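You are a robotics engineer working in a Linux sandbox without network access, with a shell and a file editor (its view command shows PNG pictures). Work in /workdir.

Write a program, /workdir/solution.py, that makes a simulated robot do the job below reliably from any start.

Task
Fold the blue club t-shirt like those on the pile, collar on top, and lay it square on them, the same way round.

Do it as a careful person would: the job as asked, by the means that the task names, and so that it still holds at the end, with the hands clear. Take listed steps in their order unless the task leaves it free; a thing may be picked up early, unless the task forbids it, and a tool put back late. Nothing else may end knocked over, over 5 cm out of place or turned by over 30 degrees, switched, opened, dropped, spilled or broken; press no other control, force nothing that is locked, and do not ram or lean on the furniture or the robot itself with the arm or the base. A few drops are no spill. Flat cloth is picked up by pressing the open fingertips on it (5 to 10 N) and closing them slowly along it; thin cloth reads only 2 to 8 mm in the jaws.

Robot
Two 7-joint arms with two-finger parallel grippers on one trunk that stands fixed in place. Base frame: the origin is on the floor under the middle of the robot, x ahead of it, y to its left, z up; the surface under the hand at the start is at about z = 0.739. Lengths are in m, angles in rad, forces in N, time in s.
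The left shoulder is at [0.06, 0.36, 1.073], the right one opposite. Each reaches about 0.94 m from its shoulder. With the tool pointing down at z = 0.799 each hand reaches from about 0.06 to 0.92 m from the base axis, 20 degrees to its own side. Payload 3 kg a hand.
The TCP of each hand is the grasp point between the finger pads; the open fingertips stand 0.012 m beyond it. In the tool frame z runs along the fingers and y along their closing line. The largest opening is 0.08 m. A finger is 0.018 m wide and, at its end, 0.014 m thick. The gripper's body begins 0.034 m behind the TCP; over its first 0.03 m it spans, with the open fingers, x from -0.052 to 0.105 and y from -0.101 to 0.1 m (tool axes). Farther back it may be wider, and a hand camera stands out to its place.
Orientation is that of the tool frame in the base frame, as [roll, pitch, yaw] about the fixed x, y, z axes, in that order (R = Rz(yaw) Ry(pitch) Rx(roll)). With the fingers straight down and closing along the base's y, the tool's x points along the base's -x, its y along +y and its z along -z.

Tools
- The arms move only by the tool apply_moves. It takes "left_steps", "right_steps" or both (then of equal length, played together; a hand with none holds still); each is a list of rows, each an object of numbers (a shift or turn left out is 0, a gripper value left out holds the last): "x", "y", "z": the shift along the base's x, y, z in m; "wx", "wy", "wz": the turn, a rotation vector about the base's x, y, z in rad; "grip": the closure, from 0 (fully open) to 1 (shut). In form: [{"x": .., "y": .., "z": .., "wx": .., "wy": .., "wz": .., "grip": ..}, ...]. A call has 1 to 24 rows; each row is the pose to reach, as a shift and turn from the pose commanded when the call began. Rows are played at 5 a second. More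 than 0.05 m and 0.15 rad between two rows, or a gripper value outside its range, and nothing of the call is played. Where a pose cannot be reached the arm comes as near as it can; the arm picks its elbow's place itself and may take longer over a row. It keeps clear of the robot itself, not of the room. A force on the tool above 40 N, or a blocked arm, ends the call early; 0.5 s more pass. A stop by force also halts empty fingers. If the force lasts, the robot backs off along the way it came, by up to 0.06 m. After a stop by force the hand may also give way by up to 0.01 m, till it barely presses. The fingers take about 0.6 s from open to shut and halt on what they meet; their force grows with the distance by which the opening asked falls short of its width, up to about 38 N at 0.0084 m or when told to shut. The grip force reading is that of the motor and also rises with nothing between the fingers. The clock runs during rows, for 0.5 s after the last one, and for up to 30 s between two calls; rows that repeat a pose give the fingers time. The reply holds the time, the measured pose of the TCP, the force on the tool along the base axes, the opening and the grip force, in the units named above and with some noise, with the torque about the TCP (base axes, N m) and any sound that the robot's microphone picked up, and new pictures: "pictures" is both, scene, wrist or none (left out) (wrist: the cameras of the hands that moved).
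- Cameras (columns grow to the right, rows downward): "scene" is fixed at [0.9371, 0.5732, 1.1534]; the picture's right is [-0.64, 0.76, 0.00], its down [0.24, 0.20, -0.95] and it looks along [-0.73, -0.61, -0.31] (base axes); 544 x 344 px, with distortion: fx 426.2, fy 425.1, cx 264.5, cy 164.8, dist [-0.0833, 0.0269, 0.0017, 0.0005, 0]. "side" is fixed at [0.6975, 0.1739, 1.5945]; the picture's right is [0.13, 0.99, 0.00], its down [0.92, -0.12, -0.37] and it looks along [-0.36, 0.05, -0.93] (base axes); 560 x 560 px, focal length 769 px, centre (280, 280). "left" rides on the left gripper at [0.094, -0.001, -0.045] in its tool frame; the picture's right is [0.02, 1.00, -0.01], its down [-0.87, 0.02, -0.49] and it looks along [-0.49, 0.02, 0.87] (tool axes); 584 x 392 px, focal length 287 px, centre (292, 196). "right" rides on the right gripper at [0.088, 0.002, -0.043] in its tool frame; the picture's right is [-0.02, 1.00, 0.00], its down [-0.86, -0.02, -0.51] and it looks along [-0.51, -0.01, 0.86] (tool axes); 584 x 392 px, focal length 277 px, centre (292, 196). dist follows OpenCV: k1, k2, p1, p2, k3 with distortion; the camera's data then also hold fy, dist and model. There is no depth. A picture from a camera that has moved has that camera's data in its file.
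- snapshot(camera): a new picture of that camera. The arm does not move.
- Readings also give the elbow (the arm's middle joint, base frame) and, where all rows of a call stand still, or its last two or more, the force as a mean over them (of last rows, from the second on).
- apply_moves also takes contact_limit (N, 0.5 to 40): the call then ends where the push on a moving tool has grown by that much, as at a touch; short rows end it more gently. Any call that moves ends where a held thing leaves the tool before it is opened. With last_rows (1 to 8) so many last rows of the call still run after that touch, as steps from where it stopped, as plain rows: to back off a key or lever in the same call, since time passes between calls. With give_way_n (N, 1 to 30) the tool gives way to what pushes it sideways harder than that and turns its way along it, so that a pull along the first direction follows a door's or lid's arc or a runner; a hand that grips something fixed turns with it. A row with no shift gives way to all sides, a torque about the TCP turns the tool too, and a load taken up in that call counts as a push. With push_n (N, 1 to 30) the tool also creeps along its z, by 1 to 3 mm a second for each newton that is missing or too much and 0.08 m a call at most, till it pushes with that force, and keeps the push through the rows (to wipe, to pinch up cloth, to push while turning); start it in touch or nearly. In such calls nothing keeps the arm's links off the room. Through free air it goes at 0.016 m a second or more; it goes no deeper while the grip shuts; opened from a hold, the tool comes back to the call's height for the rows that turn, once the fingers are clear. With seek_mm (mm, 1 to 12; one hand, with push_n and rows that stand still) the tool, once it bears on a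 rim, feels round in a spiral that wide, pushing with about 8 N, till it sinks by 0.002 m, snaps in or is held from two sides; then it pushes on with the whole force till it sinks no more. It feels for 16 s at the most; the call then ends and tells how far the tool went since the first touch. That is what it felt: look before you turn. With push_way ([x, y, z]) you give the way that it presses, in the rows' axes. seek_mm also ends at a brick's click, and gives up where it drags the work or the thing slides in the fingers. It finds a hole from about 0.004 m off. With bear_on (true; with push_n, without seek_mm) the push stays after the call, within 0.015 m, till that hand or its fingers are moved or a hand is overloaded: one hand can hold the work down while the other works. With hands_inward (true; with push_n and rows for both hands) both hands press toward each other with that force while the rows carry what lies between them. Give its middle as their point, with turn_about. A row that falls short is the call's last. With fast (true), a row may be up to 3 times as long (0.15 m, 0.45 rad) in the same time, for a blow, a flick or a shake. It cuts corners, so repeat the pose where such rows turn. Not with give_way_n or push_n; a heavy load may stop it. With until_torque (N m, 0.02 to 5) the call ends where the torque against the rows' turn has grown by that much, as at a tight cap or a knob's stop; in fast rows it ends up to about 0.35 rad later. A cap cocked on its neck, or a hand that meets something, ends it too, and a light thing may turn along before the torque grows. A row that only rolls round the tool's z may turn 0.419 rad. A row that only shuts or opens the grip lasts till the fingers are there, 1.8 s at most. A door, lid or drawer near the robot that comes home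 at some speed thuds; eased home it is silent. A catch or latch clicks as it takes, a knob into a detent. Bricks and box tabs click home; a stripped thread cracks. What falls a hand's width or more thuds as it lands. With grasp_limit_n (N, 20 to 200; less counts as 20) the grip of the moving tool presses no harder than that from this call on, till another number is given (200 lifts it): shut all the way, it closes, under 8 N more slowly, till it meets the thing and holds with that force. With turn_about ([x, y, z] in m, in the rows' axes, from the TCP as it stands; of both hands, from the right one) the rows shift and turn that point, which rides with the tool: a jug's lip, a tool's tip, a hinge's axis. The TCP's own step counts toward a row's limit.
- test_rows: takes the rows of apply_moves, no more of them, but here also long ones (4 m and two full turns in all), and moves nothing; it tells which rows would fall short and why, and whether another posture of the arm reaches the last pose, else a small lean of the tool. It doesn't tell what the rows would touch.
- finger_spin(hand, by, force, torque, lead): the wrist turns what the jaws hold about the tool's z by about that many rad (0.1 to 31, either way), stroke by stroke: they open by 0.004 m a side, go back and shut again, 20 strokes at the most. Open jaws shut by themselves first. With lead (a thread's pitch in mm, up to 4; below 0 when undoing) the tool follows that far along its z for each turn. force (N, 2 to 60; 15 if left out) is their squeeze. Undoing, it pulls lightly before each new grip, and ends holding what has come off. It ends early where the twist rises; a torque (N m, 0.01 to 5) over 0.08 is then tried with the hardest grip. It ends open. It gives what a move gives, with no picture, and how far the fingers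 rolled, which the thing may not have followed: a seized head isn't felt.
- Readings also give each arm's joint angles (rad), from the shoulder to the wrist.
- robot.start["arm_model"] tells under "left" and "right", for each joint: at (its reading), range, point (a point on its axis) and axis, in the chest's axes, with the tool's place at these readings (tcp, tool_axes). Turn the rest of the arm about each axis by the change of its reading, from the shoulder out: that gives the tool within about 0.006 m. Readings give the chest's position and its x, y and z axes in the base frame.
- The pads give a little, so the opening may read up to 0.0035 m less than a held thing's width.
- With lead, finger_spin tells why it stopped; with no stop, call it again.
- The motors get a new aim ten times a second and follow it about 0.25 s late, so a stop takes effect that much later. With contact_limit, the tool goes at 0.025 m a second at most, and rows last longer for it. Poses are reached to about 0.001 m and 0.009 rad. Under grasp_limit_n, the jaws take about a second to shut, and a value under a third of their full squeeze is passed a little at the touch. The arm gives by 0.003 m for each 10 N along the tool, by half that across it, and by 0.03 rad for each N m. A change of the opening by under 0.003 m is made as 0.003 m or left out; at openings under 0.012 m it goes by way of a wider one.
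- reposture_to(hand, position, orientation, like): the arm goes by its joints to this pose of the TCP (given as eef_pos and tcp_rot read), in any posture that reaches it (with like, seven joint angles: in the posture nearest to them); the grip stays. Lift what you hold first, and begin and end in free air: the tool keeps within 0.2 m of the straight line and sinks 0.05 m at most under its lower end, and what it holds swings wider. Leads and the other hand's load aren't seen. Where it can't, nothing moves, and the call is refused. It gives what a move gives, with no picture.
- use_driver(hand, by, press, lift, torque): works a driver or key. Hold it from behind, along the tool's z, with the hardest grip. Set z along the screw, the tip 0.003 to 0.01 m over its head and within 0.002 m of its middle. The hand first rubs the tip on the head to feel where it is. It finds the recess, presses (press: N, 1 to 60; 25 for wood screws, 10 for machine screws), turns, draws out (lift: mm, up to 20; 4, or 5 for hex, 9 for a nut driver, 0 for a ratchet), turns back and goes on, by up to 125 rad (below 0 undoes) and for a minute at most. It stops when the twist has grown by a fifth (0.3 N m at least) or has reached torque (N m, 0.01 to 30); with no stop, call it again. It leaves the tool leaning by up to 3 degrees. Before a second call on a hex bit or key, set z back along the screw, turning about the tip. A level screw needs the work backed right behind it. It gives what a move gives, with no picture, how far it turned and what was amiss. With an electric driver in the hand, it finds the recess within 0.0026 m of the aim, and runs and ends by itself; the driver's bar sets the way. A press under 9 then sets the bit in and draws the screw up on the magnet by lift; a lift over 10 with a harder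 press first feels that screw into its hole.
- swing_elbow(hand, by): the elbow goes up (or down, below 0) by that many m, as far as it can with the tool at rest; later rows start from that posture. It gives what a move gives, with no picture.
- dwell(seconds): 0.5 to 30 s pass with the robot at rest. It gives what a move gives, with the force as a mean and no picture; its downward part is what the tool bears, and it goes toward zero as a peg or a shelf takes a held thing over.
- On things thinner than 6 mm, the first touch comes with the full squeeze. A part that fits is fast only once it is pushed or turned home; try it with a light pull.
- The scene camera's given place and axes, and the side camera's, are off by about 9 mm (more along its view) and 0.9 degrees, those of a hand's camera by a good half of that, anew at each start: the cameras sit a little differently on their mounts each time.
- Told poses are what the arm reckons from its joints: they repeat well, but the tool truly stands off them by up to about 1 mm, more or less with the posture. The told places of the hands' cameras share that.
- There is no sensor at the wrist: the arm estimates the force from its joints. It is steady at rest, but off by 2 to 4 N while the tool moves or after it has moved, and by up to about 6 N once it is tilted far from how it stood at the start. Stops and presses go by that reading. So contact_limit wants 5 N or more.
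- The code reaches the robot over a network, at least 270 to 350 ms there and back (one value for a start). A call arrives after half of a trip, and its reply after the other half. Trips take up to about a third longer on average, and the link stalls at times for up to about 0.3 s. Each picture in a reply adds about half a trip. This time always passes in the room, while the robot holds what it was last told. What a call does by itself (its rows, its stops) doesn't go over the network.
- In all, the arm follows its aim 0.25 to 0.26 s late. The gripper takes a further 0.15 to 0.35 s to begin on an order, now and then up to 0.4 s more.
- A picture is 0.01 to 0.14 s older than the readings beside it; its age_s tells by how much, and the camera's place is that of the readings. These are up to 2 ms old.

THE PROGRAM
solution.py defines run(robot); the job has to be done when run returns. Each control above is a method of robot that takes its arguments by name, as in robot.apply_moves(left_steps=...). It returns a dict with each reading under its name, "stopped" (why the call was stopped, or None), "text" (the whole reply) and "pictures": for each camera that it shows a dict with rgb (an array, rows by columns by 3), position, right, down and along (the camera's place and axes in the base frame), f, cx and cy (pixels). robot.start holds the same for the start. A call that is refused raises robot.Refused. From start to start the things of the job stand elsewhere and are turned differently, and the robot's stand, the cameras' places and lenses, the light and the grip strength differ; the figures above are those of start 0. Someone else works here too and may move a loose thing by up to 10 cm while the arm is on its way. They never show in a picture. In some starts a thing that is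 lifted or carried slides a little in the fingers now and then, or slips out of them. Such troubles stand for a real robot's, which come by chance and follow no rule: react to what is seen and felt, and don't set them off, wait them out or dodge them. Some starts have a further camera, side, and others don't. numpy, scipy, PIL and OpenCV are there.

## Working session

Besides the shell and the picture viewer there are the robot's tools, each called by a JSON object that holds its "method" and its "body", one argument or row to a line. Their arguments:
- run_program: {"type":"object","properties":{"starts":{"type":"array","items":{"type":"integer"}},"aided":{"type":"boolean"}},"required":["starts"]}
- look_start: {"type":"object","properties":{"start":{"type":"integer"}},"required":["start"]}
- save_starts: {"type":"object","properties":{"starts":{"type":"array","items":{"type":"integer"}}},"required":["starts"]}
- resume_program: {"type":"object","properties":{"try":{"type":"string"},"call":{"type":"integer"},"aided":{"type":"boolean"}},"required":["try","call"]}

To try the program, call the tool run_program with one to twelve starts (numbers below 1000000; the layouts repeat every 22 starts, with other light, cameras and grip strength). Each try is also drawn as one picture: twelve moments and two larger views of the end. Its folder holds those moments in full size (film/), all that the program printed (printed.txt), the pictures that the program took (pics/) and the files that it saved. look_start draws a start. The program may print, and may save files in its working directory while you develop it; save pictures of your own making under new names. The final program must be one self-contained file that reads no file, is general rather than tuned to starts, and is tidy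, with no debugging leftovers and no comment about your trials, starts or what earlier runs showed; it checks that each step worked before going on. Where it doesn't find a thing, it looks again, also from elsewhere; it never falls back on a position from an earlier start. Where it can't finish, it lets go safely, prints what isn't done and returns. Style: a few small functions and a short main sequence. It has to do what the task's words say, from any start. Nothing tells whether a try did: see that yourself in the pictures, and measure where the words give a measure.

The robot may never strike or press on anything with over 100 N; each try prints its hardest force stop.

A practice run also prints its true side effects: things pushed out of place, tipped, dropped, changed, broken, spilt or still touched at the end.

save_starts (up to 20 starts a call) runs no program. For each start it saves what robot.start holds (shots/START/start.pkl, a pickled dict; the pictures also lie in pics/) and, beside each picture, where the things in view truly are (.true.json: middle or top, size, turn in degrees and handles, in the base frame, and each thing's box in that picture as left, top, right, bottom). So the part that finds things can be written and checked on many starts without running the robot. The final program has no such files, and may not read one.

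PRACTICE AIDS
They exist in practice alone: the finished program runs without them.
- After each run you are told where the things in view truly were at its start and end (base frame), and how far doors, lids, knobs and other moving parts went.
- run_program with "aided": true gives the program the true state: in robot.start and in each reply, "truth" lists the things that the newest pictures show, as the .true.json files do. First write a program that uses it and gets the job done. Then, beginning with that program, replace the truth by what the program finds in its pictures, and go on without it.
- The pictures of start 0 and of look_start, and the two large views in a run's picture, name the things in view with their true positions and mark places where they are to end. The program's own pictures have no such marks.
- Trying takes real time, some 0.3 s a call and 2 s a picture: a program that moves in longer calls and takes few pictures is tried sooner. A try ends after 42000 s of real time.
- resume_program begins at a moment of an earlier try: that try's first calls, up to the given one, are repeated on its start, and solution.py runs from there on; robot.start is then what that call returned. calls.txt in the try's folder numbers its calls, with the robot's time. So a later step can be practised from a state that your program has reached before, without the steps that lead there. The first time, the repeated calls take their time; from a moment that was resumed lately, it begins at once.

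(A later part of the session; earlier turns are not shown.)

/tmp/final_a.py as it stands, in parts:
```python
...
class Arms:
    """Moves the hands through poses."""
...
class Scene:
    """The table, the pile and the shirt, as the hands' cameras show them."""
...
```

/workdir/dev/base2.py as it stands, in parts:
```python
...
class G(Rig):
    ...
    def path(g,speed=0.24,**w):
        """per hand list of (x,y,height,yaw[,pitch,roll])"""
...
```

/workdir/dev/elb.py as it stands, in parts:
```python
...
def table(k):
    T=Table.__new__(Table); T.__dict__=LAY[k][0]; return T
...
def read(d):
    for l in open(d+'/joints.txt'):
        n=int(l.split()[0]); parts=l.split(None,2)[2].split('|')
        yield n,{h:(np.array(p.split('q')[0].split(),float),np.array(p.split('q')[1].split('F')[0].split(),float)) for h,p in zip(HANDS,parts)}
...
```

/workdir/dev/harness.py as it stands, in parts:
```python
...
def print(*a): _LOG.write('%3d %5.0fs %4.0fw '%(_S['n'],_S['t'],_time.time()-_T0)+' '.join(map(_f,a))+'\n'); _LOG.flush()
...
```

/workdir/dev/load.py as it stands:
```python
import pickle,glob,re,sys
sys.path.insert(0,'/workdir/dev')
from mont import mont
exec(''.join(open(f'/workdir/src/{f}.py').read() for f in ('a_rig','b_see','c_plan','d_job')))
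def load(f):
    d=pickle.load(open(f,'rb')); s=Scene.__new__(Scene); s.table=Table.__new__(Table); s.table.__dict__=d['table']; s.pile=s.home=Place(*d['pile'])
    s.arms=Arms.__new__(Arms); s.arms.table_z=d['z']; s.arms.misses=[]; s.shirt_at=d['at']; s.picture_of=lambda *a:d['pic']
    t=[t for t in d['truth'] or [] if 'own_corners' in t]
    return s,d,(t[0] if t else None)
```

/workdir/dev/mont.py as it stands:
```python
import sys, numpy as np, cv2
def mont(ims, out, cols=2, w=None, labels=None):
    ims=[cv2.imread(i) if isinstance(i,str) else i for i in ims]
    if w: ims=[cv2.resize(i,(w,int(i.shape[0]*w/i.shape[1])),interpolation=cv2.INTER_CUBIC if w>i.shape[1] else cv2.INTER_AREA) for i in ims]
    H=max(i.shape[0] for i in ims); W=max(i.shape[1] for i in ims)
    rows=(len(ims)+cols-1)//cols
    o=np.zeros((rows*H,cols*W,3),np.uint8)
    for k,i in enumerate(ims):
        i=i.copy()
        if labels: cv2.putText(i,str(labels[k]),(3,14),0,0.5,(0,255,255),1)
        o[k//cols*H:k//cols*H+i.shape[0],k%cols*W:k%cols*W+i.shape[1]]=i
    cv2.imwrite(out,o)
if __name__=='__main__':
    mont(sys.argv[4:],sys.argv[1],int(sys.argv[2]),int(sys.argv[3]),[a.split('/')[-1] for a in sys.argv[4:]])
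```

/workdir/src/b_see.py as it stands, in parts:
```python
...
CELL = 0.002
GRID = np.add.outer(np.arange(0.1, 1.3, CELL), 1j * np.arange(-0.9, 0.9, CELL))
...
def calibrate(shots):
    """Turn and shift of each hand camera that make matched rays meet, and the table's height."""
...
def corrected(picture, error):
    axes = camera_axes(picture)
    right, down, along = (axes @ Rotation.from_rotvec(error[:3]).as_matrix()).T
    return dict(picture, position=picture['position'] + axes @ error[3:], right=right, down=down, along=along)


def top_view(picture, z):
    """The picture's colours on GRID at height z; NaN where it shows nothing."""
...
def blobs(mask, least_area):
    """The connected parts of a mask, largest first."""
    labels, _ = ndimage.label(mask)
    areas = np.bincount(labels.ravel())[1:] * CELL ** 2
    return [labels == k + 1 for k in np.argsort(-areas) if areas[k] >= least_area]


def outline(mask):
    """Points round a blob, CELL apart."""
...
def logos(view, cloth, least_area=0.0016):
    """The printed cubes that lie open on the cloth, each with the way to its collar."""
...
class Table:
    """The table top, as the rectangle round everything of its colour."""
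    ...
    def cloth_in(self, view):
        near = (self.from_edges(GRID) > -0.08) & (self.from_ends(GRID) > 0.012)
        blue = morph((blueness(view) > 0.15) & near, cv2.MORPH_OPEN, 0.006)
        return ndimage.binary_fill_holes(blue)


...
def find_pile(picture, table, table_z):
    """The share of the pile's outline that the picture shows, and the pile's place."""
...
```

{"method": "run_program", "body": {
  "starts": [56,57,58,59,60,61,62,63,64,65,66,73]
}}

```text
start 56: the program ran to its end; ended at 5793 s after 2195 calls; force stops 0; side effects: none; picture: runs/060_start56/film.png
truly, at the start (base frame, m): blue club t-shirt middle [0.775, 0.036, 0.774], its own corners (two of the hem, then the upper outer ends) [[0.695, 0.031, 0.745], [0.774, 0.005, 0.748], [0.791, -0.05, 0.745], [0.695, 0.103, 0.745]], the middle of its top edge [0.877, 0.043, 0.753], 18% lying open
truly, at the end (base frame, m): blue club t-shirt middle [0.639, 0.076, 0.747], its own corners (two of the hem, then the upper outer ends) [[0.916, 0.161, 0.763], [0.83, -0.145, 0.748], [0.492, -0.095, 0.693], [0.548, 0.295, 0.769]], the middle of its top edge [0.433, 0.139, 0.745], 90% lying open
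Trying again: a pinch found no cloth
The shirt is not neatly on the pile: it would not lie flat

start 57: the program ran to its end; ended at 1277 s after 469 calls; force stops 0; side effects: none; picture: runs/060_start57/film.png
truly, at the start (base frame, m): blue club t-shirt middle [0.581, -0.019, 0.762], its own corners (two of the hem, then the upper outer ends) [[0.501, -0.023, 0.734], [0.579, -0.049, 0.737], [0.596, -0.104, 0.733], [0.501, 0.049, 0.733]], the middle of its top edge [0.683, -0.011, 0.741], 18% lying open; folded club t-shirt middle [0.533, -0.449, 0.763], turned -116.0 degrees; folded club t-shirt middle [0.539, -0.456, 0.742], turned -119.0 degrees
truly, at the end (base frame, m): blue club t-shirt middle [0.535, -0.444, 0.791], its own corners (two of the hem, then the upper outer ends) [[0.594, -0.478, 0.783], [0.584, -0.504, 0.792], [0.581, -0.508, 0.787], [0.568, -0.481, 0.782]], the middle of its top edge [0.646, -0.519, 0.773], 28% lying open; folded club t-shirt middle [0.543, -0.454, 0.763], turned -122.0 degrees; folded club t-shirt middle [0.546, -0.455, 0.742], turned -126.0 degrees

start 58: the program ran to its end; ended at 1826 s after 650 calls; force stops 0; side effects: none; picture: runs/060_start58/film.png
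truly, at the start (base frame, m): blue club t-shirt middle [0.65, -0.089, 0.775], its own corners (two of the hem, then the upper outer ends) [[0.572, -0.069, 0.746], [0.638, -0.118, 0.749], [0.637, -0.175, 0.746], [0.594, 0.0, 0.746]], the middle of its top edge [0.748, -0.114, 0.754], 18% lying open; folded club t-shirt middle [0.722, -0.371, 0.776], turned -42.0 degrees; folded club t-shirt middle [0.733, -0.369, 0.755], turned -45.0 degrees
truly, at the end (base frame, m): blue club t-shirt middle [0.712, -0.371, 0.805], its own corners (two of the hem, then the upper outer ends) [[0.739, -0.293, 0.798], [0.807, -0.335, 0.788], [0.762, -0.315, 0.809], [0.756, -0.37, 0.806]], the middle of its top edge [0.787, -0.274, 0.788], 26% lying open
Trying again: stopped in row 1 (right hand): the held thing left the tool; the commanded pose is now the measured one
Trying again: the pile was not found

start 59: the program ran to its end; ended at 512 s after 185 calls; force stops 0; side effects: none; picture: runs/060_start59/film.png
truly, at the start (base frame, m): blue club t-shirt middle [0.572, -0.038, 0.768], its own corners (two of the hem, then the upper outer ends) [[0.492, -0.048, 0.74], [0.572, -0.069, 0.743], [0.593, -0.121, 0.739], [0.486, 0.024, 0.739]], the middle of its top edge [0.672, -0.023, 0.747], 18% lying open; folded club t-shirt middle [0.627, -0.499, 0.769], turned -116.0 degrees; folded club t-shirt middle [0.632, -0.505, 0.748], turned -118.0 degrees
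truly, at the end (base frame, m): blue club t-shirt middle [0.618, -0.488, 0.796], its own corners (two of the hem, then the upper outer ends) [[0.722, -0.491, 0.792], [0.697, -0.557, 0.799], [0.681, -0.469, 0.794], [0.643, -0.518, 0.796]], the middle of its top edge [0.718, -0.54, 0.783], 25% lying open; folded club t-shirt middle [0.622, -0.488, 0.769], turned -115.0 degrees

start 60: the program ran to its end; ended at 666 s after 250 calls; force stops 0; side effects: none; picture: runs/060_start60/film.png
truly, at the start (base frame, m): blue club t-shirt middle [0.516, 0.14, 0.775], its own corners (two of the hem, then the upper outer ends) [[0.44, 0.167, 0.747], [0.503, 0.112, 0.75], [0.497, 0.056, 0.746], [0.468, 0.233, 0.746]], the middle of its top edge [0.613, 0.108, 0.754], 18% lying open; folded club t-shirt middle [0.564, -0.224, 0.776], turned -83.0 degrees; folded club t-shirt middle [0.577, -0.228, 0.755], turned -85.0 degrees
truly, at the end (base frame, m): blue club t-shirt middle [0.543, -0.223, 0.802], its own corners (two of the hem, then the upper outer ends) [[0.631, -0.168, 0.802], [0.632, -0.302, 0.797], [0.607, -0.216, 0.813], [0.597, -0.216, 0.801]], the middle of its top edge [0.658, -0.219, 0.788], 28% lying open; folded club t-shirt middle [0.546, -0.219, 0.776], turned -87.0 degrees; folded club t-shirt middle [0.559, -0.219, 0.755], turned -87.0 degrees

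start 61: the program ran to its end; ended at 1035 s after 367 calls; force stops 0; side effects: none; picture: runs/060_start61/film.png
truly, at the start (base frame, m): blue club t-shirt middle [0.65, 0.1, 0.775], its own corners (two of the hem, then the upper outer ends) [[0.569, 0.092, 0.747], [0.649, 0.069, 0.75], [0.668, 0.015, 0.746], [0.567, 0.164, 0.746]], the middle of its top edge [0.751, 0.111, 0.754], 18% lying open; folded club t-shirt middle [0.714, -0.299, 0.776], turned -71.0 degrees; folded club t-shirt middle [0.728, -0.298, 0.755], turned -73.0 degrees
truly, at the end (base frame, m): blue club t-shirt middle [0.709, -0.303, 0.8], its own corners (two of the hem, then the upper outer ends) [[0.801, -0.255, 0.796], [0.813, -0.346, 0.8], [0.765, -0.293, 0.793], [0.754, -0.306, 0.813]], the middle of its top edge [0.836, -0.281, 0.784], 29% lying open

start 62: the program ran to its end; ended at 2335 s after 847 calls; force stops 0; side effects: none; picture: runs/060_start62/film.png
truly, at the start (base frame, m): blue club t-shirt middle [0.561, -0.061, 0.765], its own corners (two of the hem, then the upper outer ends) [[0.481, -0.069, 0.736], [0.56, -0.092, 0.739], [0.579, -0.145, 0.736], [0.477, 0.003, 0.736]], the middle of its top edge [0.662, -0.049, 0.744], 18% lying open; folded club t-shirt middle [0.505, -0.353, 0.766], turned -78.0 degrees; folded club t-shirt middle [0.519, -0.352, 0.745], turned -80.0 degrees
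truly, at the end (base frame, m): blue club t-shirt middle [0.488, -0.363, 0.793], its own corners (two of the hem, then the upper outer ends) [[0.573, -0.323, 0.796], [0.565, -0.416, 0.789], [0.545, -0.373, 0.791], [0.539, -0.316, 0.785]], the middle of its top edge [0.617, -0.355, 0.775], 28% lying open; folded club t-shirt middle [0.495, -0.355, 0.766], turned -83.0 degrees; folded club t-shirt middle [0.503, -0.35, 0.745], turned -85.0 degrees
Trying again: stopped in row 1 (right hand): the held thing left the tool; the commanded pose is now the measured one

start 63: the program ran to its end; ended at 2059 s after 779 calls; force stops 0; side effects: none; picture: runs/060_start63/film.png
truly, at the start (base frame, m): blue club t-shirt middle [0.605, -0.226, 0.765], its own corners (two of the hem, then the upper outer ends) [[0.552, -0.165, 0.736], [0.58, -0.244, 0.739], [0.547, -0.29, 0.736], [0.609, -0.121, 0.736]], the middle of its top edge [0.673, -0.302, 0.744], 18% lying open; folded club t-shirt middle [0.53, -0.665, 0.766], turned -100.0 degrees
truly, at the end (base frame, m): blue club t-shirt middle [0.527, -0.667, 0.794], its own corners (two of the hem, then the upper outer ends) [[0.624, -0.646, 0.783], [0.603, -0.732, 0.785], [0.589, -0.695, 0.792], [0.568, -0.633, 0.797]], the middle of its top edge [0.641, -0.707, 0.777], 28% lying open

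start 64: the program ran to its end; ended at 590 s after 222 calls; force stops 0; side effects: none; picture: runs/060_start64/film.png
truly, at the start (base frame, m): blue club t-shirt middle [0.666, 0.015, 0.774], its own corners (two of the hem, then the upper outer ends) [[0.61, 0.073, 0.746], [0.642, -0.004, 0.749], [0.612, -0.052, 0.745], [0.664, 0.12, 0.745]], the middle of its top edge [0.739, -0.056, 0.753], 18% lying open; folded club t-shirt middle [0.448, -0.366, 0.775], turned -112.0 degrees; folded club t-shirt middle [0.452, -0.383, 0.754], turned -115.0 degrees
truly, at the end (base frame, m): blue club t-shirt middle [0.445, -0.362, 0.8], its own corners (two of the hem, then the upper outer ends) [[0.538, -0.339, 0.799], [0.51, -0.459, 0.791], [0.494, -0.377, 0.794], [0.478, -0.39, 0.815]], the middle of its top edge [0.558, -0.42, 0.784], 30% lying open; folded club t-shirt middle [0.449, -0.36, 0.775], turned -112.0 degrees; folded club t-shirt middle [0.448, -0.372, 0.754], turned -115.0 degrees

start 65: the program ran to its end; ended at 1334 s after 499 calls; force stops 0; side effects: none; picture: runs/060_start65/film.png
truly, at the start (base frame, m): blue club t-shirt middle [0.823, -0.007, 0.768], its own corners (two of the hem, then the upper outer ends) [[0.902, -0.022, 0.74], [0.832, 0.022, 0.743], [0.829, 0.079, 0.739], [0.884, -0.092, 0.739]], the middle of its top edge [0.722, 0.011, 0.747], 18% lying open; folded club t-shirt middle [0.714, 0.4, 0.769], turned 113.0 degrees; folded club t-shirt middle [0.701, 0.396, 0.749], turned 110.0 degrees
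truly, at the end (base frame, m): blue club t-shirt middle [0.735, 0.405, 0.796], its own corners (two of the hem, then the upper outer ends) [[0.657, 0.365, 0.811], [0.654, 0.414, 0.795], [0.684, 0.416, 0.785], [0.67, 0.394, 0.814]], the middle of its top edge [0.615, 0.376, 0.783], 27% lying open
Trying again: stopped in row 1 (left hand): the held thing left the tool; the commanded pose is now the measured one

start 66: the program ran to its end; ended at 1687 s after 597 calls; force stops 0; side effects: none; picture: runs/060_start66/film.png
truly, at the start (base frame, m): blue club t-shirt middle [0.632, 0.034, 0.778], its own corners (two of the hem, then the upper outer ends) [[0.557, 0.005, 0.75], [0.64, 0.004, 0.753], [0.672, -0.043, 0.749], [0.535, 0.074, 0.749]], the middle of its top edge [0.727, 0.072, 0.757], 18% lying open; folded club t-shirt middle [0.759, -0.252, 0.779], turned -92.0 degrees; folded club t-shirt middle [0.77, -0.264, 0.758], turned -94.0 degrees
truly, at the end (base frame, m): blue club t-shirt middle [0.745, -0.25, 0.804], its own corners (two of the hem, then the upper outer ends) [[0.842, -0.197, 0.8], [0.824, -0.293, 0.804], [0.8, -0.286, 0.799], [0.795, -0.264, 0.796]], the middle of its top edge [0.872, -0.246, 0.784], 29% lying open

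start 73: the program ran to its end; ended at 5617 s after 2089 calls; force stops 0; side effects: none; picture: runs/060_start73/film.png
truly, at the start (base frame, m): blue club t-shirt middle [0.792, 0.002, 0.77], its own corners (two of the hem, then the upper outer ends) [[0.738, -0.057, 0.742], [0.812, -0.022, 0.745], [0.862, -0.049, 0.741], [0.687, -0.005, 0.741]], the middle of its top edge [0.86, 0.078, 0.75], 18% lying open
truly, at the end (base frame, m): blue club t-shirt middle [0.64, 0.074, 0.742], its own corners (two of the hem, then the upper outer ends) [[0.917, 0.169, 0.76], [0.84, -0.14, 0.752], [0.506, -0.095, 0.653], [0.568, 0.342, 0.743]], the middle of its top edge [0.428, 0.131, 0.747], 91% lying open
The shirt is not neatly on the pile: it would not lie flat
```

```bash
cd /workdir; for d in runs/060*; do echo "$d: $(cut -c1-110 $d/printed.txt | sort | uniq -c | head -6)"; done
```

```text
runs/060_start56:       1 The shirt is not neatly on the pile: it would not lie flat
      1 Trying again: a pinch found no cloth
runs/060_start57: 
runs/060_start58:       1 Trying again: stopped in row 1 (right hand): the held thing left the tool; the commanded pose is now the measu
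      1 Trying again: the pile was not found
runs/060_start59: 
runs/060_start60: 
runs/060_start61: 
runs/060_start62:       1 Trying again: stopped in row 1 (right hand): the held thing left the tool; the commanded pose is now the measu
runs/060_start63: 
runs/060_start64: 
runs/060_start65:       1 Trying again: stopped in row 1 (left hand): the held thing left the tool; the commanded pose is now the measur
runs/060_start66: 
runs/060_start73:       1 The shirt is not neatly on the pile: it would not lie flat
```

```bash
cd /workdir; cat runs/060_start56/pics/005_left.json | tr -d ' \n' | cut -c1-400; echo; ls runs/060_start56/pics | wc -l; ls runs/060_start56/pics | tail -3;  ls runs/060_start56; cat > dev/un.py <<'E'
exec(open('/workdir/dev/load.py').read())
import json,os,warnings; warnings.simplefilter('ignore')
def pics(dd):
    out=[]
    for f in sorted(glob.glob(dd+'/pics/*_left.png')+glob.glob(dd+'/pics/*_right.png'),key=lambda f:(int(os.path.basename(f).split('_')[0]),f)):
        j=json.load(open(f[:-3]+'json')); p={k:(np.array(v) if isinstance(v,list) else v) for k,v in j.items()}; p['rgb']=cv2.imread(f)[...,::-1].copy(); p['n']=int(os.path.basename(f).split('_')[0])
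        out.append(('left' if 'left' in f else 'right',p))
    return out
def scene_of(dd):
    P=pics(dd); s=Scene.__new__(Scene); s.arms=Arms.__new__(Arms); s.arms.misses=[]
    s.errors,z=calibrate(P[:8]); s.arms.table_z=z; C=[corrected(p,s.errors[h]) for h,p in P]
    s.table=Table([top_view(p,z) for p in C[2:4]+C[6:8]]); s.pile=s.home=max((find_pile(p,s.table,z) for p in C[8:10]),key=lambda r:r[0])[1]; s.shirt_at=0.6
    return s,C[8:]
def crop(p,at,z,half,px):
    global GRID
    G=GRID; q=np.linspace(half,-half,px); GRID=at+np.add.outer(q,1j*q); im=np.nan_to_num(top_view(p,z)).astype('u1')[...,::-1].copy(); GRID=G; return im
def is_shirt_look(s,p): return p['position'][2]-s.arms.table_z>0.62
E
cat > dev/fin.py <<'E'
exec(open('/workdir/dev/un.py').read())
ims=[];lab=[]
for dd in sys.argv[2:]:
    s,C=scene_of(dd); z=s.arms.table_z; H=[p['position'][2]-z for p in C]; K=[k for k,h in enumerate(H) if 0.54<h<0.62]
    msg='%s near %.2f home (%.3f %.3f) %.0f steps %d stacks %d'%(dd[5:],s.table.near/s.table.way.real,s.home.at.real,s.home.at.imag,np.degrees(np.angle(s.home.way)),sum(h>0.62 for h in H),len(K))
    for k in K:
        j=max(i for i in range(k) if H[i]<0.54); pile=find_pile(C[j],s.table,z)[1]
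        v=top_view(C[k],z+0.057); b=blobs(s.table.cloth_in(v),0.035)[0]; g=(outline(b)-pile.at)/pile.way
        msg+='\n   @%d x %.3f %.3f y %.3f %.3f box %.3f '%(sum(h>0.62 for h in H[:k]),g.real.min(),g.real.max(),g.imag.min(),g.imag.max(),b.sum()*CELL**2/np.ptp(g.real)/np.ptp(g.imag))+' '.join('logo %.3f %.3f %.0f'%(((l.at-pile.at)/pile.way).real,((l.at-pile.at)/pile.way).imag,np.degrees(np.angle(l.way/pile.way))) for l in logos(v,b))
        if k!=K[-1]: ims.append(crop(C[k],pile.at,z+.057,.17,220)); lab.append(dd[-2:]+' rejected')
    if K:
        pile=find_pile(C[-1],s.table,z)[1]; ims.append(crop(C[-1],pile.at,z+.057,.17,220)); lab.append(dd[-2:]+' END')
    print(msg)
mont(ims,'v/m.png',int(sys.argv[1]),None,lab)
E
python3 dev/fin.py 8 runs/060*
```

```text
{"position":[0.3979,0.2739,1.4428],"right":[0.0079,0.9999,0.0089],"down":[0.9941,-0.0087,0.1081],"along":[0.1082,0.008,-0.9941],"f":330.1,"cx":292.0,"cy":196.0,"age_s":0.044}

440
987_right.png
990_left.json
990_left.png
calls.txt
film
film.png
pics
printed.txt
solution.py
060_start56 near 0.40 home (1.129 -0.270) 68 steps 109 stacks 0
060_start57 near 0.29 home (0.533 -0.449) -29 steps 23 stacks 2
   @11 x -0.118 0.124 y -0.115 0.117 box 0.871 logo 0.014 -0.003 -7
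   @23 x -0.121 0.126 y -0.095 0.104 box 0.894 logo 0.016 0.001 -4
060_start58 near 0.39 home (0.722 -0.373) 48 steps 36 stacks 2
   @17 x -0.111 0.140 y -0.102 0.117 box 0.903 logo 0.029 0.014 -4
   @36 x -0.115 0.117 y -0.097 0.113 box 0.872 logo 0.003 0.011 5
060_start59 near 0.29 home (0.626 -0.497) -32 steps 8 stacks 1
   @8 x -0.113 0.124 y -0.096 0.102 box 0.859 logo 0.026 -0.005 9
060_start60 near 0.31 home (0.561 -0.223) -1 steps 12 stacks 1
   @12 x -0.123 0.115 y -0.113 0.113 box 0.797 logo 0.016 -0.003 -7
060_start61 near 0.35 home (0.717 -0.304) 26 steps 18 stacks 1
   @18 x -0.123 0.125 y -0.112 0.111 box 0.796 logo 0.016 0.004 -9
060_start62 near 0.27 home (0.501 -0.353) 6 steps 44 stacks 3
   @11 x -0.118 0.129 y -0.101 0.103 box 0.838 logo 0.016 -0.001 -6
   @28 x -0.131 0.116 y -0.119 0.119 box 0.746 logo -0.001 -0.003 14
   @44 x -0.116 0.125 y -0.109 0.099 box 0.865 logo 0.021 -0.007 3
060_start63 near 0.38 home (0.529 -0.666) -12 steps 36 stacks 1
   @36 x -0.117 0.129 y -0.107 0.100 box 0.917 logo 0.033 -0.006 -0
060_start64 near 0.36 home (0.449 -0.367) -25 steps 8 stacks 1
   @8 x -0.120 0.127 y -0.112 0.106 box 0.916 logo 0.032 -0.003 -5
060_start65 near 0.34 home (0.711 0.400) -159 steps 26 stacks 2
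   @10 x -0.117 0.123 y -0.100 0.112 box 0.887 logo 0.013 0.012 5
   @26 x -0.117 0.127 y -0.103 0.107 box 0.895 logo 0.019 0.006 1
060_start66 near 0.36 home (0.756 -0.250) -10 steps 32 stacks 3
   @9 x -0.134 0.108 y -0.110 0.097 box 0.845 logo -0.006 -0.016 0
   @20 x -0.121 0.121 y -0.103 0.100 box 0.907 logo 0.002 -0.012 -5
   @32 x -0.118 0.126 y -0.109 0.110 box 0.822 logo 0.026 0.003 6
060_start73 near 0.41 home (1.026 -0.240) 62 steps 107 stacks 0
```

View /workdir/v/m.png

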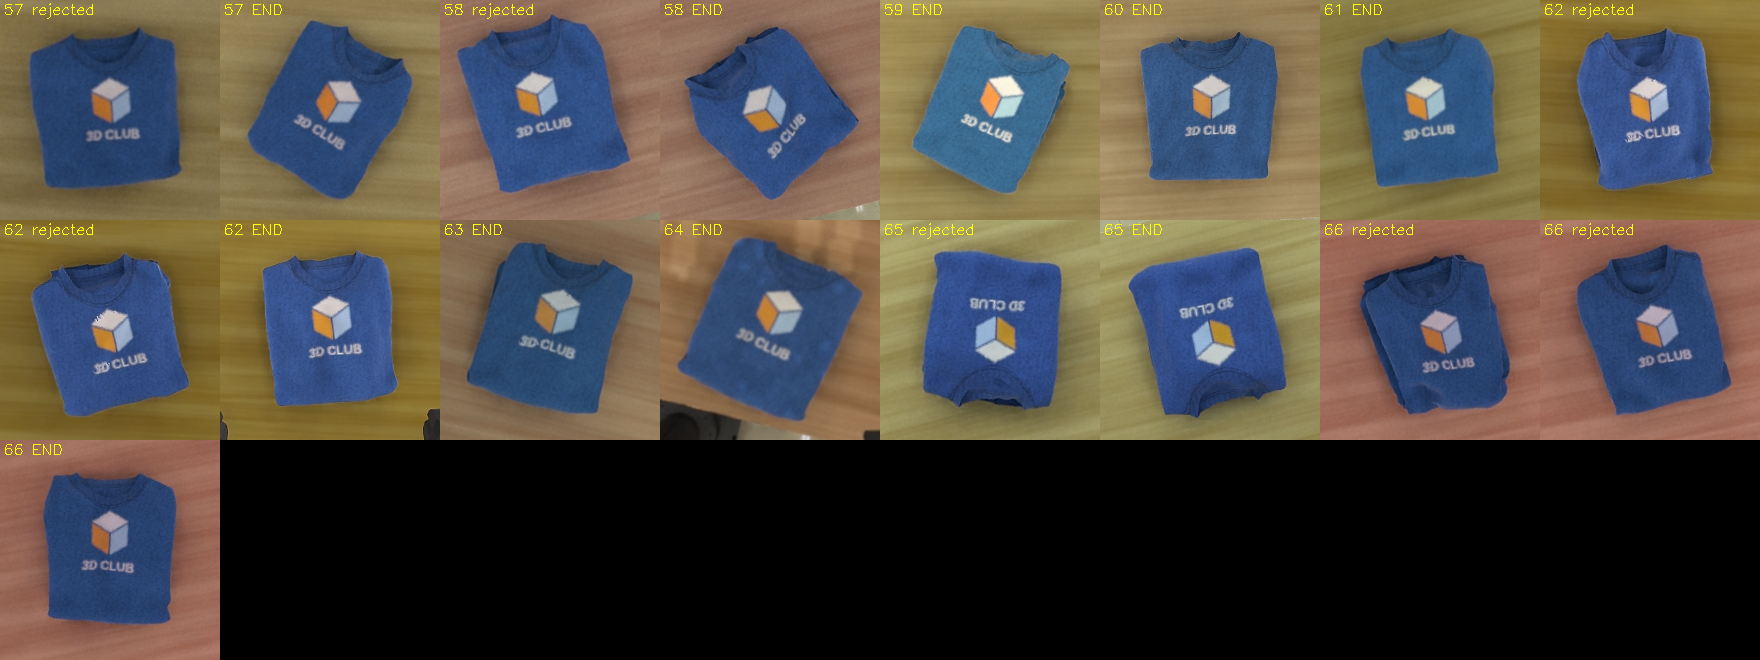

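```bash
cd /workdir; python3 - <<'E'
exec(open('/workdir/dev/un.py').read())
ims=[];lab=[]
for dd in ('runs/060_start56','runs/060_start73'):
    s,C=scene_of(dd); P=pics(dd); z=s.arms.table_z; print(z,s.table.__dict__)
    for k in range(0,6): print(C[k]['n'],np.round(C[k]['position'],2),find_pile(C[k],s.table,z))
    ims+=[cv2.imread(dd+'/pics/000_scene.png')]+[P[k][1]['rgb'][...,::-1] for k in (3,7,8)]; lab+=[dd[-2:]]*4
mont(ims,'v/m.png',4,440,lab)
E
```

```text
0.7480458337784527 {'way': np.complex128(0.7350879023813403+0.6779718104557159j), 'near': np.float64(0.2964629841286493), 'far': np.float64(1.0113747767927905), 'right': np.float64(-1.2542939427158988), 'left': np.float64(0.06460550801425329)}
27 [ 0.74 -0.3   1.25] (np.float64(0.9039812646370022), Place(at=np.complex128(1.1292190258783577-0.2696582713787231j), way=np.complex128(0.3678086869640794+0.9299014839184632j)))
31 [ 0.75 -0.31  1.25] (np.float64(0.9039812646370022), Place(at=np.complex128(1.1291477199165794-0.269182964199354j), way=np.complex128(0.37597728121580626+0.9266288814890082j)))
35 [0.74 0.06 1.42] (0, None)
54 [ 0.75 -0.31  1.25] (np.float64(0.9063231850117095), Place(at=np.complex128(1.1296370847409483-0.2694006108756413j), way=np.complex128(0.3676483489557575+0.9299648872458065j)))
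58 [0.69 0.24 1.42] (0, None)
75 [ 0.75 -0.31  1.25] (np.float64(0.9039812646370022), Place(at=np.complex128(1.1293660056557888-0.26956256757073466j), way=np.complex128(0.3712782278290023+0.9285216623968207j)))
0.7416796250210113 {'way': np.complex128(0.7350879023813403+0.6779718104557159j), 'near': np.float64(0.3045374706465168), 'far': np.float64(1.0417386529735146), 'right': np.float64(-1.2510051540983804), 'left': np.float64(0.07010769017495577)}
27 [ 0.75 -0.27  1.23] (np.float64(0.901639344262295), Place(at=np.complex128(1.0257431569982502-0.24035557384166686j), way=np.complex128(0.4678100606388107+0.8838290259802019j)))
31 [ 0.75 -0.27  1.24] (np.float64(0.911007025761124), Place(at=np.complex128(1.0258683123936172-0.24028079889680173j), way=np.complex128(0.46931728360496533+0.883029607266742j)))
35 [0.72 0.05 1.41] (np.float64(0.8220140515222483), Place(at=np.complex128(1.023401712168736-0.23301482140498248j), way=np.complex128(0.5356274707076986+0.8444543875327273j)))
54 [ 0.75 -0.27  1.23] (np.float64(0.9156908665105385), Place(at=np.complex128(1.0255360578619537-0.2406815055378366j), way=np.complex128(0.46953197127145363+0.882915470446601j)))
58 [ 0.72 -0.07  1.41] (np.float64(0.9180327868852458), Place(at=np.complex128(1.029405460403143-0.238549258461513j), way=np.complex128(0.507755758836218+0.8615010675377346j)))
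76 [ 0.75 -0.27  1.23] (np.float64(0.901639344262295), Place(at=np.complex128(1.0257888170864558-0.24063784702081198j), way=np.complex128(0.4693845339211903+0.8829938614257672j)))
```

View /workdir/v/m.png

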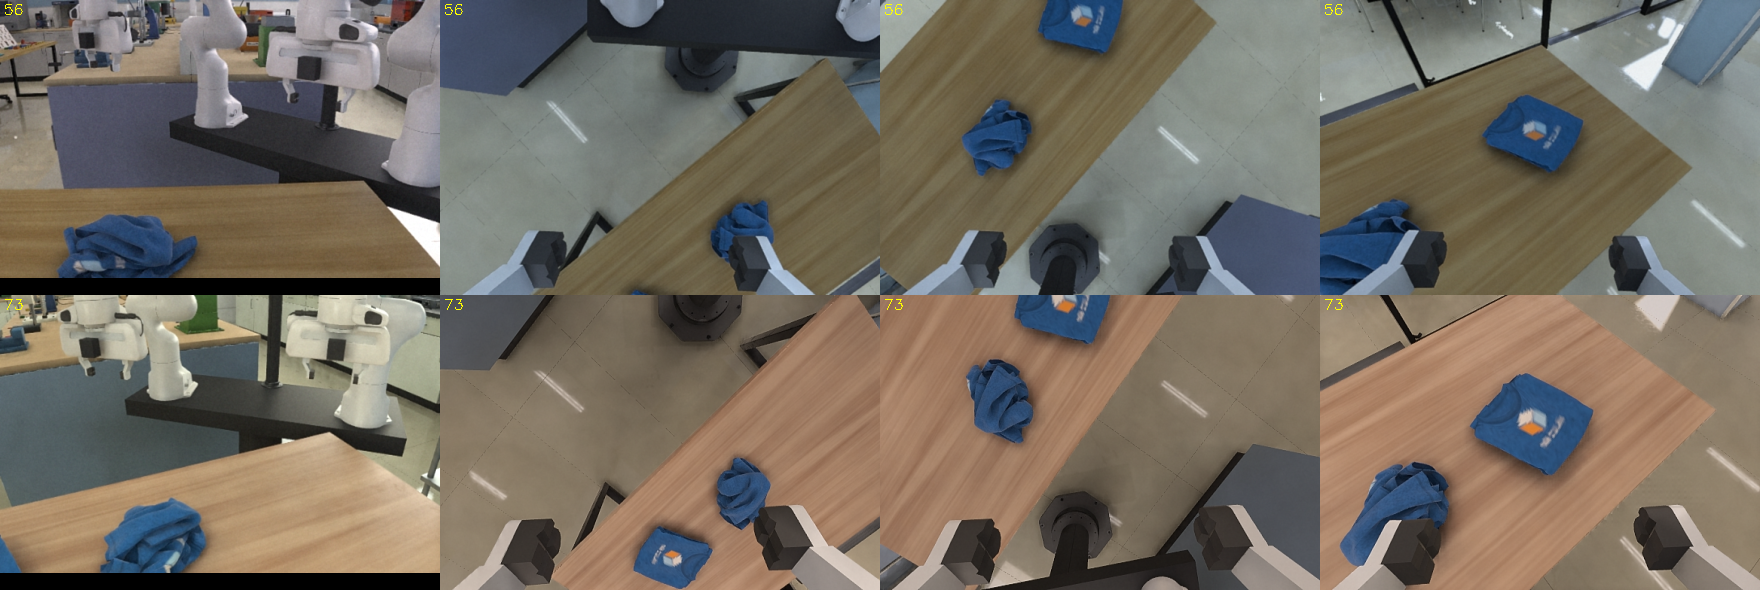

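{"method": "save_starts", "body": {
  "starts": [1000,1001,1002,1003,1004,1005,1006,1007,1008,1009,1010,1011,1012,1013,1014,1015,1016,1017,1018,1019]
}}

```text
shots/1000: start.pkl, pics/000_scene.true.json, pics/000_right.true.json, pics/000_left.true.json, pics/000_side.true.json
shots/1001: start.pkl, pics/000_scene.true.json, pics/000_right.true.json, pics/000_left.true.json, pics/000_side.true.json
shots/1002: start.pkl, pics/000_scene.true.json, pics/000_right.true.json, pics/000_left.true.json, pics/000_side.true.json
shots/1003: start.pkl, pics/000_scene.true.json, pics/000_right.true.json, pics/000_left.true.json, pics/000_side.true.json
shots/1004: start.pkl, pics/000_scene.true.json, pics/000_right.true.json, pics/000_left.true.json, pics/000_side.true.json
shots/1005: start.pkl, pics/000_scene.true.json, pics/000_right.true.json, pics/000_left.true.json, pics/000_side.true.json
shots/1006: start.pkl, pics/000_scene.true.json, pics/000_right.true.json, pics/000_left.true.json, pics/000_side.true.json
shots/1007: start.pkl, pics/000_scene.true.json, pics/000_right.true.json, pics/000_left.true.json, pics/000_side.true.json
shots/1008: start.pkl, pics/000_scene.true.json, pics/000_right.true.json, pics/000_left.true.json, pics/000_side.true.json
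shots/1009: start.pkl, pics/000_scene.true.json, pics/000_right.true.json, pics/000_left.true.json, pics/000_side.true.json
shots/1010: start.pkl, pics/000_scene.true.json, pics/000_right.true.json, pics/000_left.true.json, pics/000_side.true.json
shots/1011: start.pkl, pics/000_scene.true.json, pics/000_right.true.json, pics/000_left.true.json, pics/000_side.true.json
shots/1012: start.pkl, pics/000_scene.true.json, pics/000_right.true.json, pics/000_left.true.json, pics/000_side.true.json
shots/1013: start.pkl, pics/000_scene.true.json, pics/000_right.true.json, pics/000_left.true.json, pics/000_side.true.json
shots/1014: start.pkl, pics/000_scene.true.json, pics/000_right.true.json, pics/000_left.true.json, pics/000_side.true.json
shots/1015: start.pkl, pics/000_scene.true.json, pics/000_right.true.json, pics/000_left.true.json, pics/000_side.true.json
shots/1016: start.pkl, pics/000_scene.true.json, pics/000_right.true.json, pics/000_left.true.json, pics/000_side.true.json
shots/1017: start.pkl, pics/000_scene.true.json, pics/000_right.true.json, pics/000_left.true.json, pics/000_side.true.json
shots/1018: start.pkl, pics/000_scene.true.json, pics/000_right.true.json, pics/000_left.true.json, pics/000_side.true.json
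shots/1019: start.pkl, pics/000_scene.true.json, pics/000_right.true.json, pics/000_left.true.json, pics/000_side.true.json
```

```bash
cd /workdir; ls shots | tr '\n' ' '; ls shots/1000 shots/1000/pics; cat dev/mklay.py
```

```text
0 1 10 1000 1001 1002 1003 1004 1005 1006 1007 1008 1009 1010 1011 1012 1013 1014 1015 1016 1017 1018 1019 11 12 13 14 15 16 17 18 19 2 20 21 22 23 24 25 3 4 5 6 7 8 9 shots/1000:
pics
start.pkl

shots/1000/pics:
000_left.json
000_left.png
000_left.true.json
000_right.json
000_right.png
000_right.true.json
000_scene.json
000_scene.png
000_scene.true.json
000_side.json
000_side.png
000_side.true.json
import pickle,glob,re
D={}
for d in sorted(glob.glob('/workdir/runs/0[2-9]*_start*')):
    f=sorted(glob.glob(d+'/state*.pkl'))
    if f:
        s=pickle.load(open(f[0],'rb'))
        if 'way' in s['table'] and isinstance(s['home'][0],complex): D[int(d.split('start')[1])]=(s['table'],s['home'],s['z'])
pickle.dump(dict(sorted(D.items())),open('/workdir/dev/layouts.pkl','wb')); print(len(D))
```

{"method": "save_starts", "body": {
  "starts": [1020,1021,1022,1023,1024,1025,1026,1027,1028,1029,1030,1031,1032,1033,1034,1035,1036,1037,1038,1039]
}}

```text
shots/1020: start.pkl, pics/000_scene.true.json, pics/000_right.true.json, pics/000_left.true.json, pics/000_side.true.json
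shots/1021: start.pkl, pics/000_scene.true.json, pics/000_right.true.json, pics/000_left.true.json, pics/000_side.true.json
shots/1022: start.pkl, pics/000_scene.true.json, pics/000_right.true.json, pics/000_left.true.json, pics/000_side.true.json
shots/1023: start.pkl, pics/000_scene.true.json, pics/000_right.true.json, pics/000_left.true.json, pics/000_side.true.json
shots/1024: start.pkl, pics/000_scene.true.json, pics/000_right.true.json, pics/000_left.true.json, pics/000_side.true.json
shots/1025: start.pkl, pics/000_scene.true.json, pics/000_right.true.json, pics/000_left.true.json, pics/000_side.true.json
shots/1026: start.pkl, pics/000_scene.true.json, pics/000_right.true.json, pics/000_left.true.json, pics/000_side.true.json
shots/1027: start.pkl, pics/000_scene.true.json, pics/000_right.true.json, pics/000_left.true.json, pics/000_side.true.json
shots/1028: start.pkl, pics/000_scene.true.json, pics/000_right.true.json, pics/000_left.true.json, pics/000_side.true.json
shots/1029: start.pkl, pics/000_scene.true.json, pics/000_right.true.json, pics/000_left.true.json, pics/000_side.true.json
shots/1030: start.pkl, pics/000_scene.true.json, pics/000_right.true.json, pics/000_left.true.json, pics/000_side.true.json
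shots/1031: start.pkl, pics/000_scene.true.json, pics/000_right.true.json, pics/000_left.true.json, pics/000_side.true.json
shots/1032: start.pkl, pics/000_scene.true.json, pics/000_right.true.json, pics/000_left.true.json, pics/000_side.true.json
shots/1033: start.pkl, pics/000_scene.true.json, pics/000_right.true.json, pics/000_left.true.json, pics/000_side.true.json
shots/1034: start.pkl, pics/000_scene.true.json, pics/000_right.true.json, pics/000_left.true.json, pics/000_side.true.json
shots/1035: start.pkl, pics/000_scene.true.json, pics/000_right.true.json, pics/000_left.true.json, pics/000_side.true.json
shots/1036: start.pkl, pics/000_scene.true.json, pics/000_right.true.json, pics/000_left.true.json, pics/000_side.true.json
shots/1037: start.pkl, pics/000_scene.true.json, pics/000_right.true.json, pics/000_left.true.json, pics/000_side.true.json
shots/1038: start.pkl, pics/000_scene.true.json, pics/000_right.true.json, pics/000_left.true.json, pics/000_side.true.json
shots/1039: start.pkl, pics/000_scene.true.json, pics/000_right.true.json, pics/000_left.true.json, pics/000_side.true.json
```

{"method": "save_starts", "body": {
  "starts": [1040,1041,1042,1043,1044,1045,1046,1047,1048,1049,1050,1051,1052,1053,1054,1055,1056,1057,1058,1059]
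}}

```text
shots/1040: start.pkl, pics/000_scene.true.json, pics/000_right.true.json, pics/000_left.true.json, pics/000_side.true.json
shots/1041: start.pkl, pics/000_scene.true.json, pics/000_right.true.json, pics/000_left.true.json, pics/000_side.true.json
shots/1042: start.pkl, pics/000_scene.true.json, pics/000_right.true.json, pics/000_left.true.json, pics/000_side.true.json
shots/1043: start.pkl, pics/000_scene.true.json, pics/000_right.true.json, pics/000_left.true.json, pics/000_side.true.json
shots/1044: start.pkl, pics/000_scene.true.json, pics/000_right.true.json, pics/000_left.true.json, pics/000_side.true.json
shots/1045: start.pkl, pics/000_scene.true.json, pics/000_right.true.json, pics/000_left.true.json, pics/000_side.true.json
shots/1046: start.pkl, pics/000_scene.true.json, pics/000_right.true.json, pics/000_left.true.json, pics/000_side.true.json
shots/1047: start.pkl, pics/000_scene.true.json, pics/000_right.true.json, pics/000_left.true.json, pics/000_side.true.json
shots/1048: start.pkl, pics/000_scene.true.json, pics/000_right.true.json, pics/000_left.true.json, pics/000_side.true.json
shots/1049: start.pkl, pics/000_scene.true.json, pics/000_right.true.json, pics/000_left.true.json, pics/000_side.true.json
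shots/1050: start.pkl, pics/000_scene.true.json, pics/000_right.true.json, pics/000_left.true.json, pics/000_side.true.json
shots/1051: start.pkl, pics/000_scene.true.json, pics/000_right.true.json, pics/000_left.true.json, pics/000_side.true.json
shots/1052: start.pkl, pics/000_scene.true.json, pics/000_right.true.json, pics/000_left.true.json, pics/000_side.true.json
shots/1053: start.pkl, pics/000_scene.true.json, pics/000_right.true.json, pics/000_left.true.json, pics/000_side.true.json
shots/1054: start.pkl, pics/000_scene.true.json, pics/000_right.true.json, pics/000_left.true.json, pics/000_side.true.json
shots/1055: start.pkl, pics/000_scene.true.json, pics/000_right.true.json, pics/000_left.true.json, pics/000_side.true.json
shots/1056: start.pkl, pics/000_scene.true.json, pics/000_right.true.json, pics/000_left.true.json, pics/000_side.true.json
shots/1057: start.pkl, pics/000_scene.true.json, pics/000_right.true.json, pics/000_left.true.json, pics/000_side.true.json
shots/1058: start.pkl, pics/000_scene.true.json, pics/000_right.true.json, pics/000_left.true.json, pics/000_side.true.json
shots/1059: start.pkl, pics/000_scene.true.json, pics/000_right.true.json, pics/000_left.true.json, pics/000_side.true.json
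```

```bash
cd /workdir; cat > dev/dist.py <<'E'
import json,glob,numpy as np,pickle,collections
S={}
for d in glob.glob('shots/*'):
    k=int(d[6:]); T=[]
    for f in glob.glob(d+'/pics/*true.json'):
        j=json.load(open(f)); T+=j if isinstance(j,list) else j['things']
    sh=[t for t in T if 'own_corners' in t]; P=sorted((t for t in T if t['name'].startswith('fold')),key=lambda t:-t['centre'][2])
    if not sh: print('no shirt',k); continue
    c=[complex(*q[:2]) for q in sh[0]['own_corners']]; w=c[3]-c[2]
    S[k]=(complex(*sh[0]['centre'][:2]),w/abs(w),(complex(*P[0]['centre'][:2]),np.exp(1j*np.radians(P[0]['yaw']+90))) if P else None)
L=pickle.load(open('dev/layouts.pkl','rb')); rel={}; out={}
for k,(a,w,p) in sorted(S.items()):
    if k in L and k%22 not in rel:
        td,h,z=L[k]; rel[k%22]=((h[0]-a)/w,h[1]/w,(td['way']*complex(td['near']+0.35,(td['left']+td['right'])/2)-a)/w,td['way']/w)
R=collections.defaultdict(list)
for k,(a,w,p) in sorted(S.items()):
    if k%22 not in rel: print('no rel',k,p); continue
    r=rel[k%22]; at,way=a+w*r[0],w*r[1]; tc,tw=a+w*r[2],w*r[3]; tw*=np.sign(tw.real); q=tc/tw
    if p and abs(p[0]-at)>0.03: print('mismatch',k,p,at)
    out[k]=(dict(way=tw,near=q.real-.35,far=q.real+.35,left=q.imag+.66,right=q.imag-.66),(at,way),0.74)
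    R[k%22].append('(%.2f %.2f %.0f|%.2f %.0f)'%(at.real,at.imag,np.degrees(np.angle(way)),(q.real-.35)/tw.real,np.degrees(np.angle(tw))))
import sys
if sys.argv[1:]:
    for k in sorted(R): print(k,' '.join('%s%s'%(v,'x%d'%n if n>1 else '') for v,n in collections.Counter(R[k]).items()))
rad={k:min(abs(v[1][0]-0.06-s*0.36j) for s in (1,-1)) for k,v in out.items()}
print(len(out),[(k,round(float(r),2),round(np.degrees(np.angle(out[k][0]['way'])))) for k,r in rad.items() if r>0.79 or abs(np.angle(out[k][0]['way']))>0.5])
pickle.dump(out,open('dev/dist.pkl','wb'))
E
python3 dev/dist.py v
```

```text
0 (0.70 -0.21 -3|0.31 11)x3 (0.76 -0.25 -3|0.36 11) (0.76 -0.25 -3|0.36 12)
1 (0.47 -0.54 3|0.28 -11)x2 (0.64 -0.42 2|0.44 -12)x3
2 (0.63 -0.42 -14|0.33 8)x2 (0.68 0.41 166|0.27 9) (0.64 -0.42 -14|0.33 9) (0.74 0.36 166|0.32 9)
3 (0.56 -0.42 3|0.37 0)x5
4 (0.41 -0.36 -0|0.29 -8)x2 (0.51 -0.38 -0|0.39 -8)
5 (0.85 0.35 -178|0.34 0) (0.45 -0.35 2|0.26 0)x2
6 (0.68 -0.38 9|0.49 -15)x3
7 (0.62 -0.34 15|0.36 -1)x3
8 (0.58 -0.27 -17|0.28 11) (0.64 -0.31 -17|0.33 11) (0.86 -0.37 -17|0.54 11)
9 (0.61 -0.19 -13|0.27 -1) (0.56 -0.34 -13|0.22 -2)x2
10 (0.76 -0.46 33|0.39 11)x3 (0.82 -0.50 33|0.44 11)
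11 (0.68 -0.30 9|0.52 -13) (0.46 -0.35 8|0.32 -13)x2 (0.52 -0.31 9|0.37 -12)
12 (0.68 -0.44 21|0.35 -2)x3 (0.62 -0.68 21|0.30 -2)
13 (0.53 -0.45 -28|0.29 -4)x4
14 (0.62 -0.19 46|0.35 15)x4
15 (0.62 -0.50 -27|0.28 1)x3 (0.72 -0.40 -28|0.38 1)
16 (0.56 -0.23 6|0.31 3)x4
17 (0.71 -0.30 17|0.35 13)x4
18 (0.51 -0.35 11|0.27 -3)x4
19 (0.73 -0.46 -12|0.51 -13)x2 (0.53 -0.67 -12|0.35 -13) (0.91 -0.11 33|0.47 32)
20 (0.42 -0.46 -25|0.35 -14)x2 (0.45 -0.37 -25|0.35 -14)x2
21 (0.71 0.40 -159|0.34 14)x2 (0.71 -0.51 21|0.33 15) (0.67 -0.57 21|0.28 14)
86 [(5, 0.79, 0), (1042, 0.8, 11), (1053, 0.89, 32)]
```

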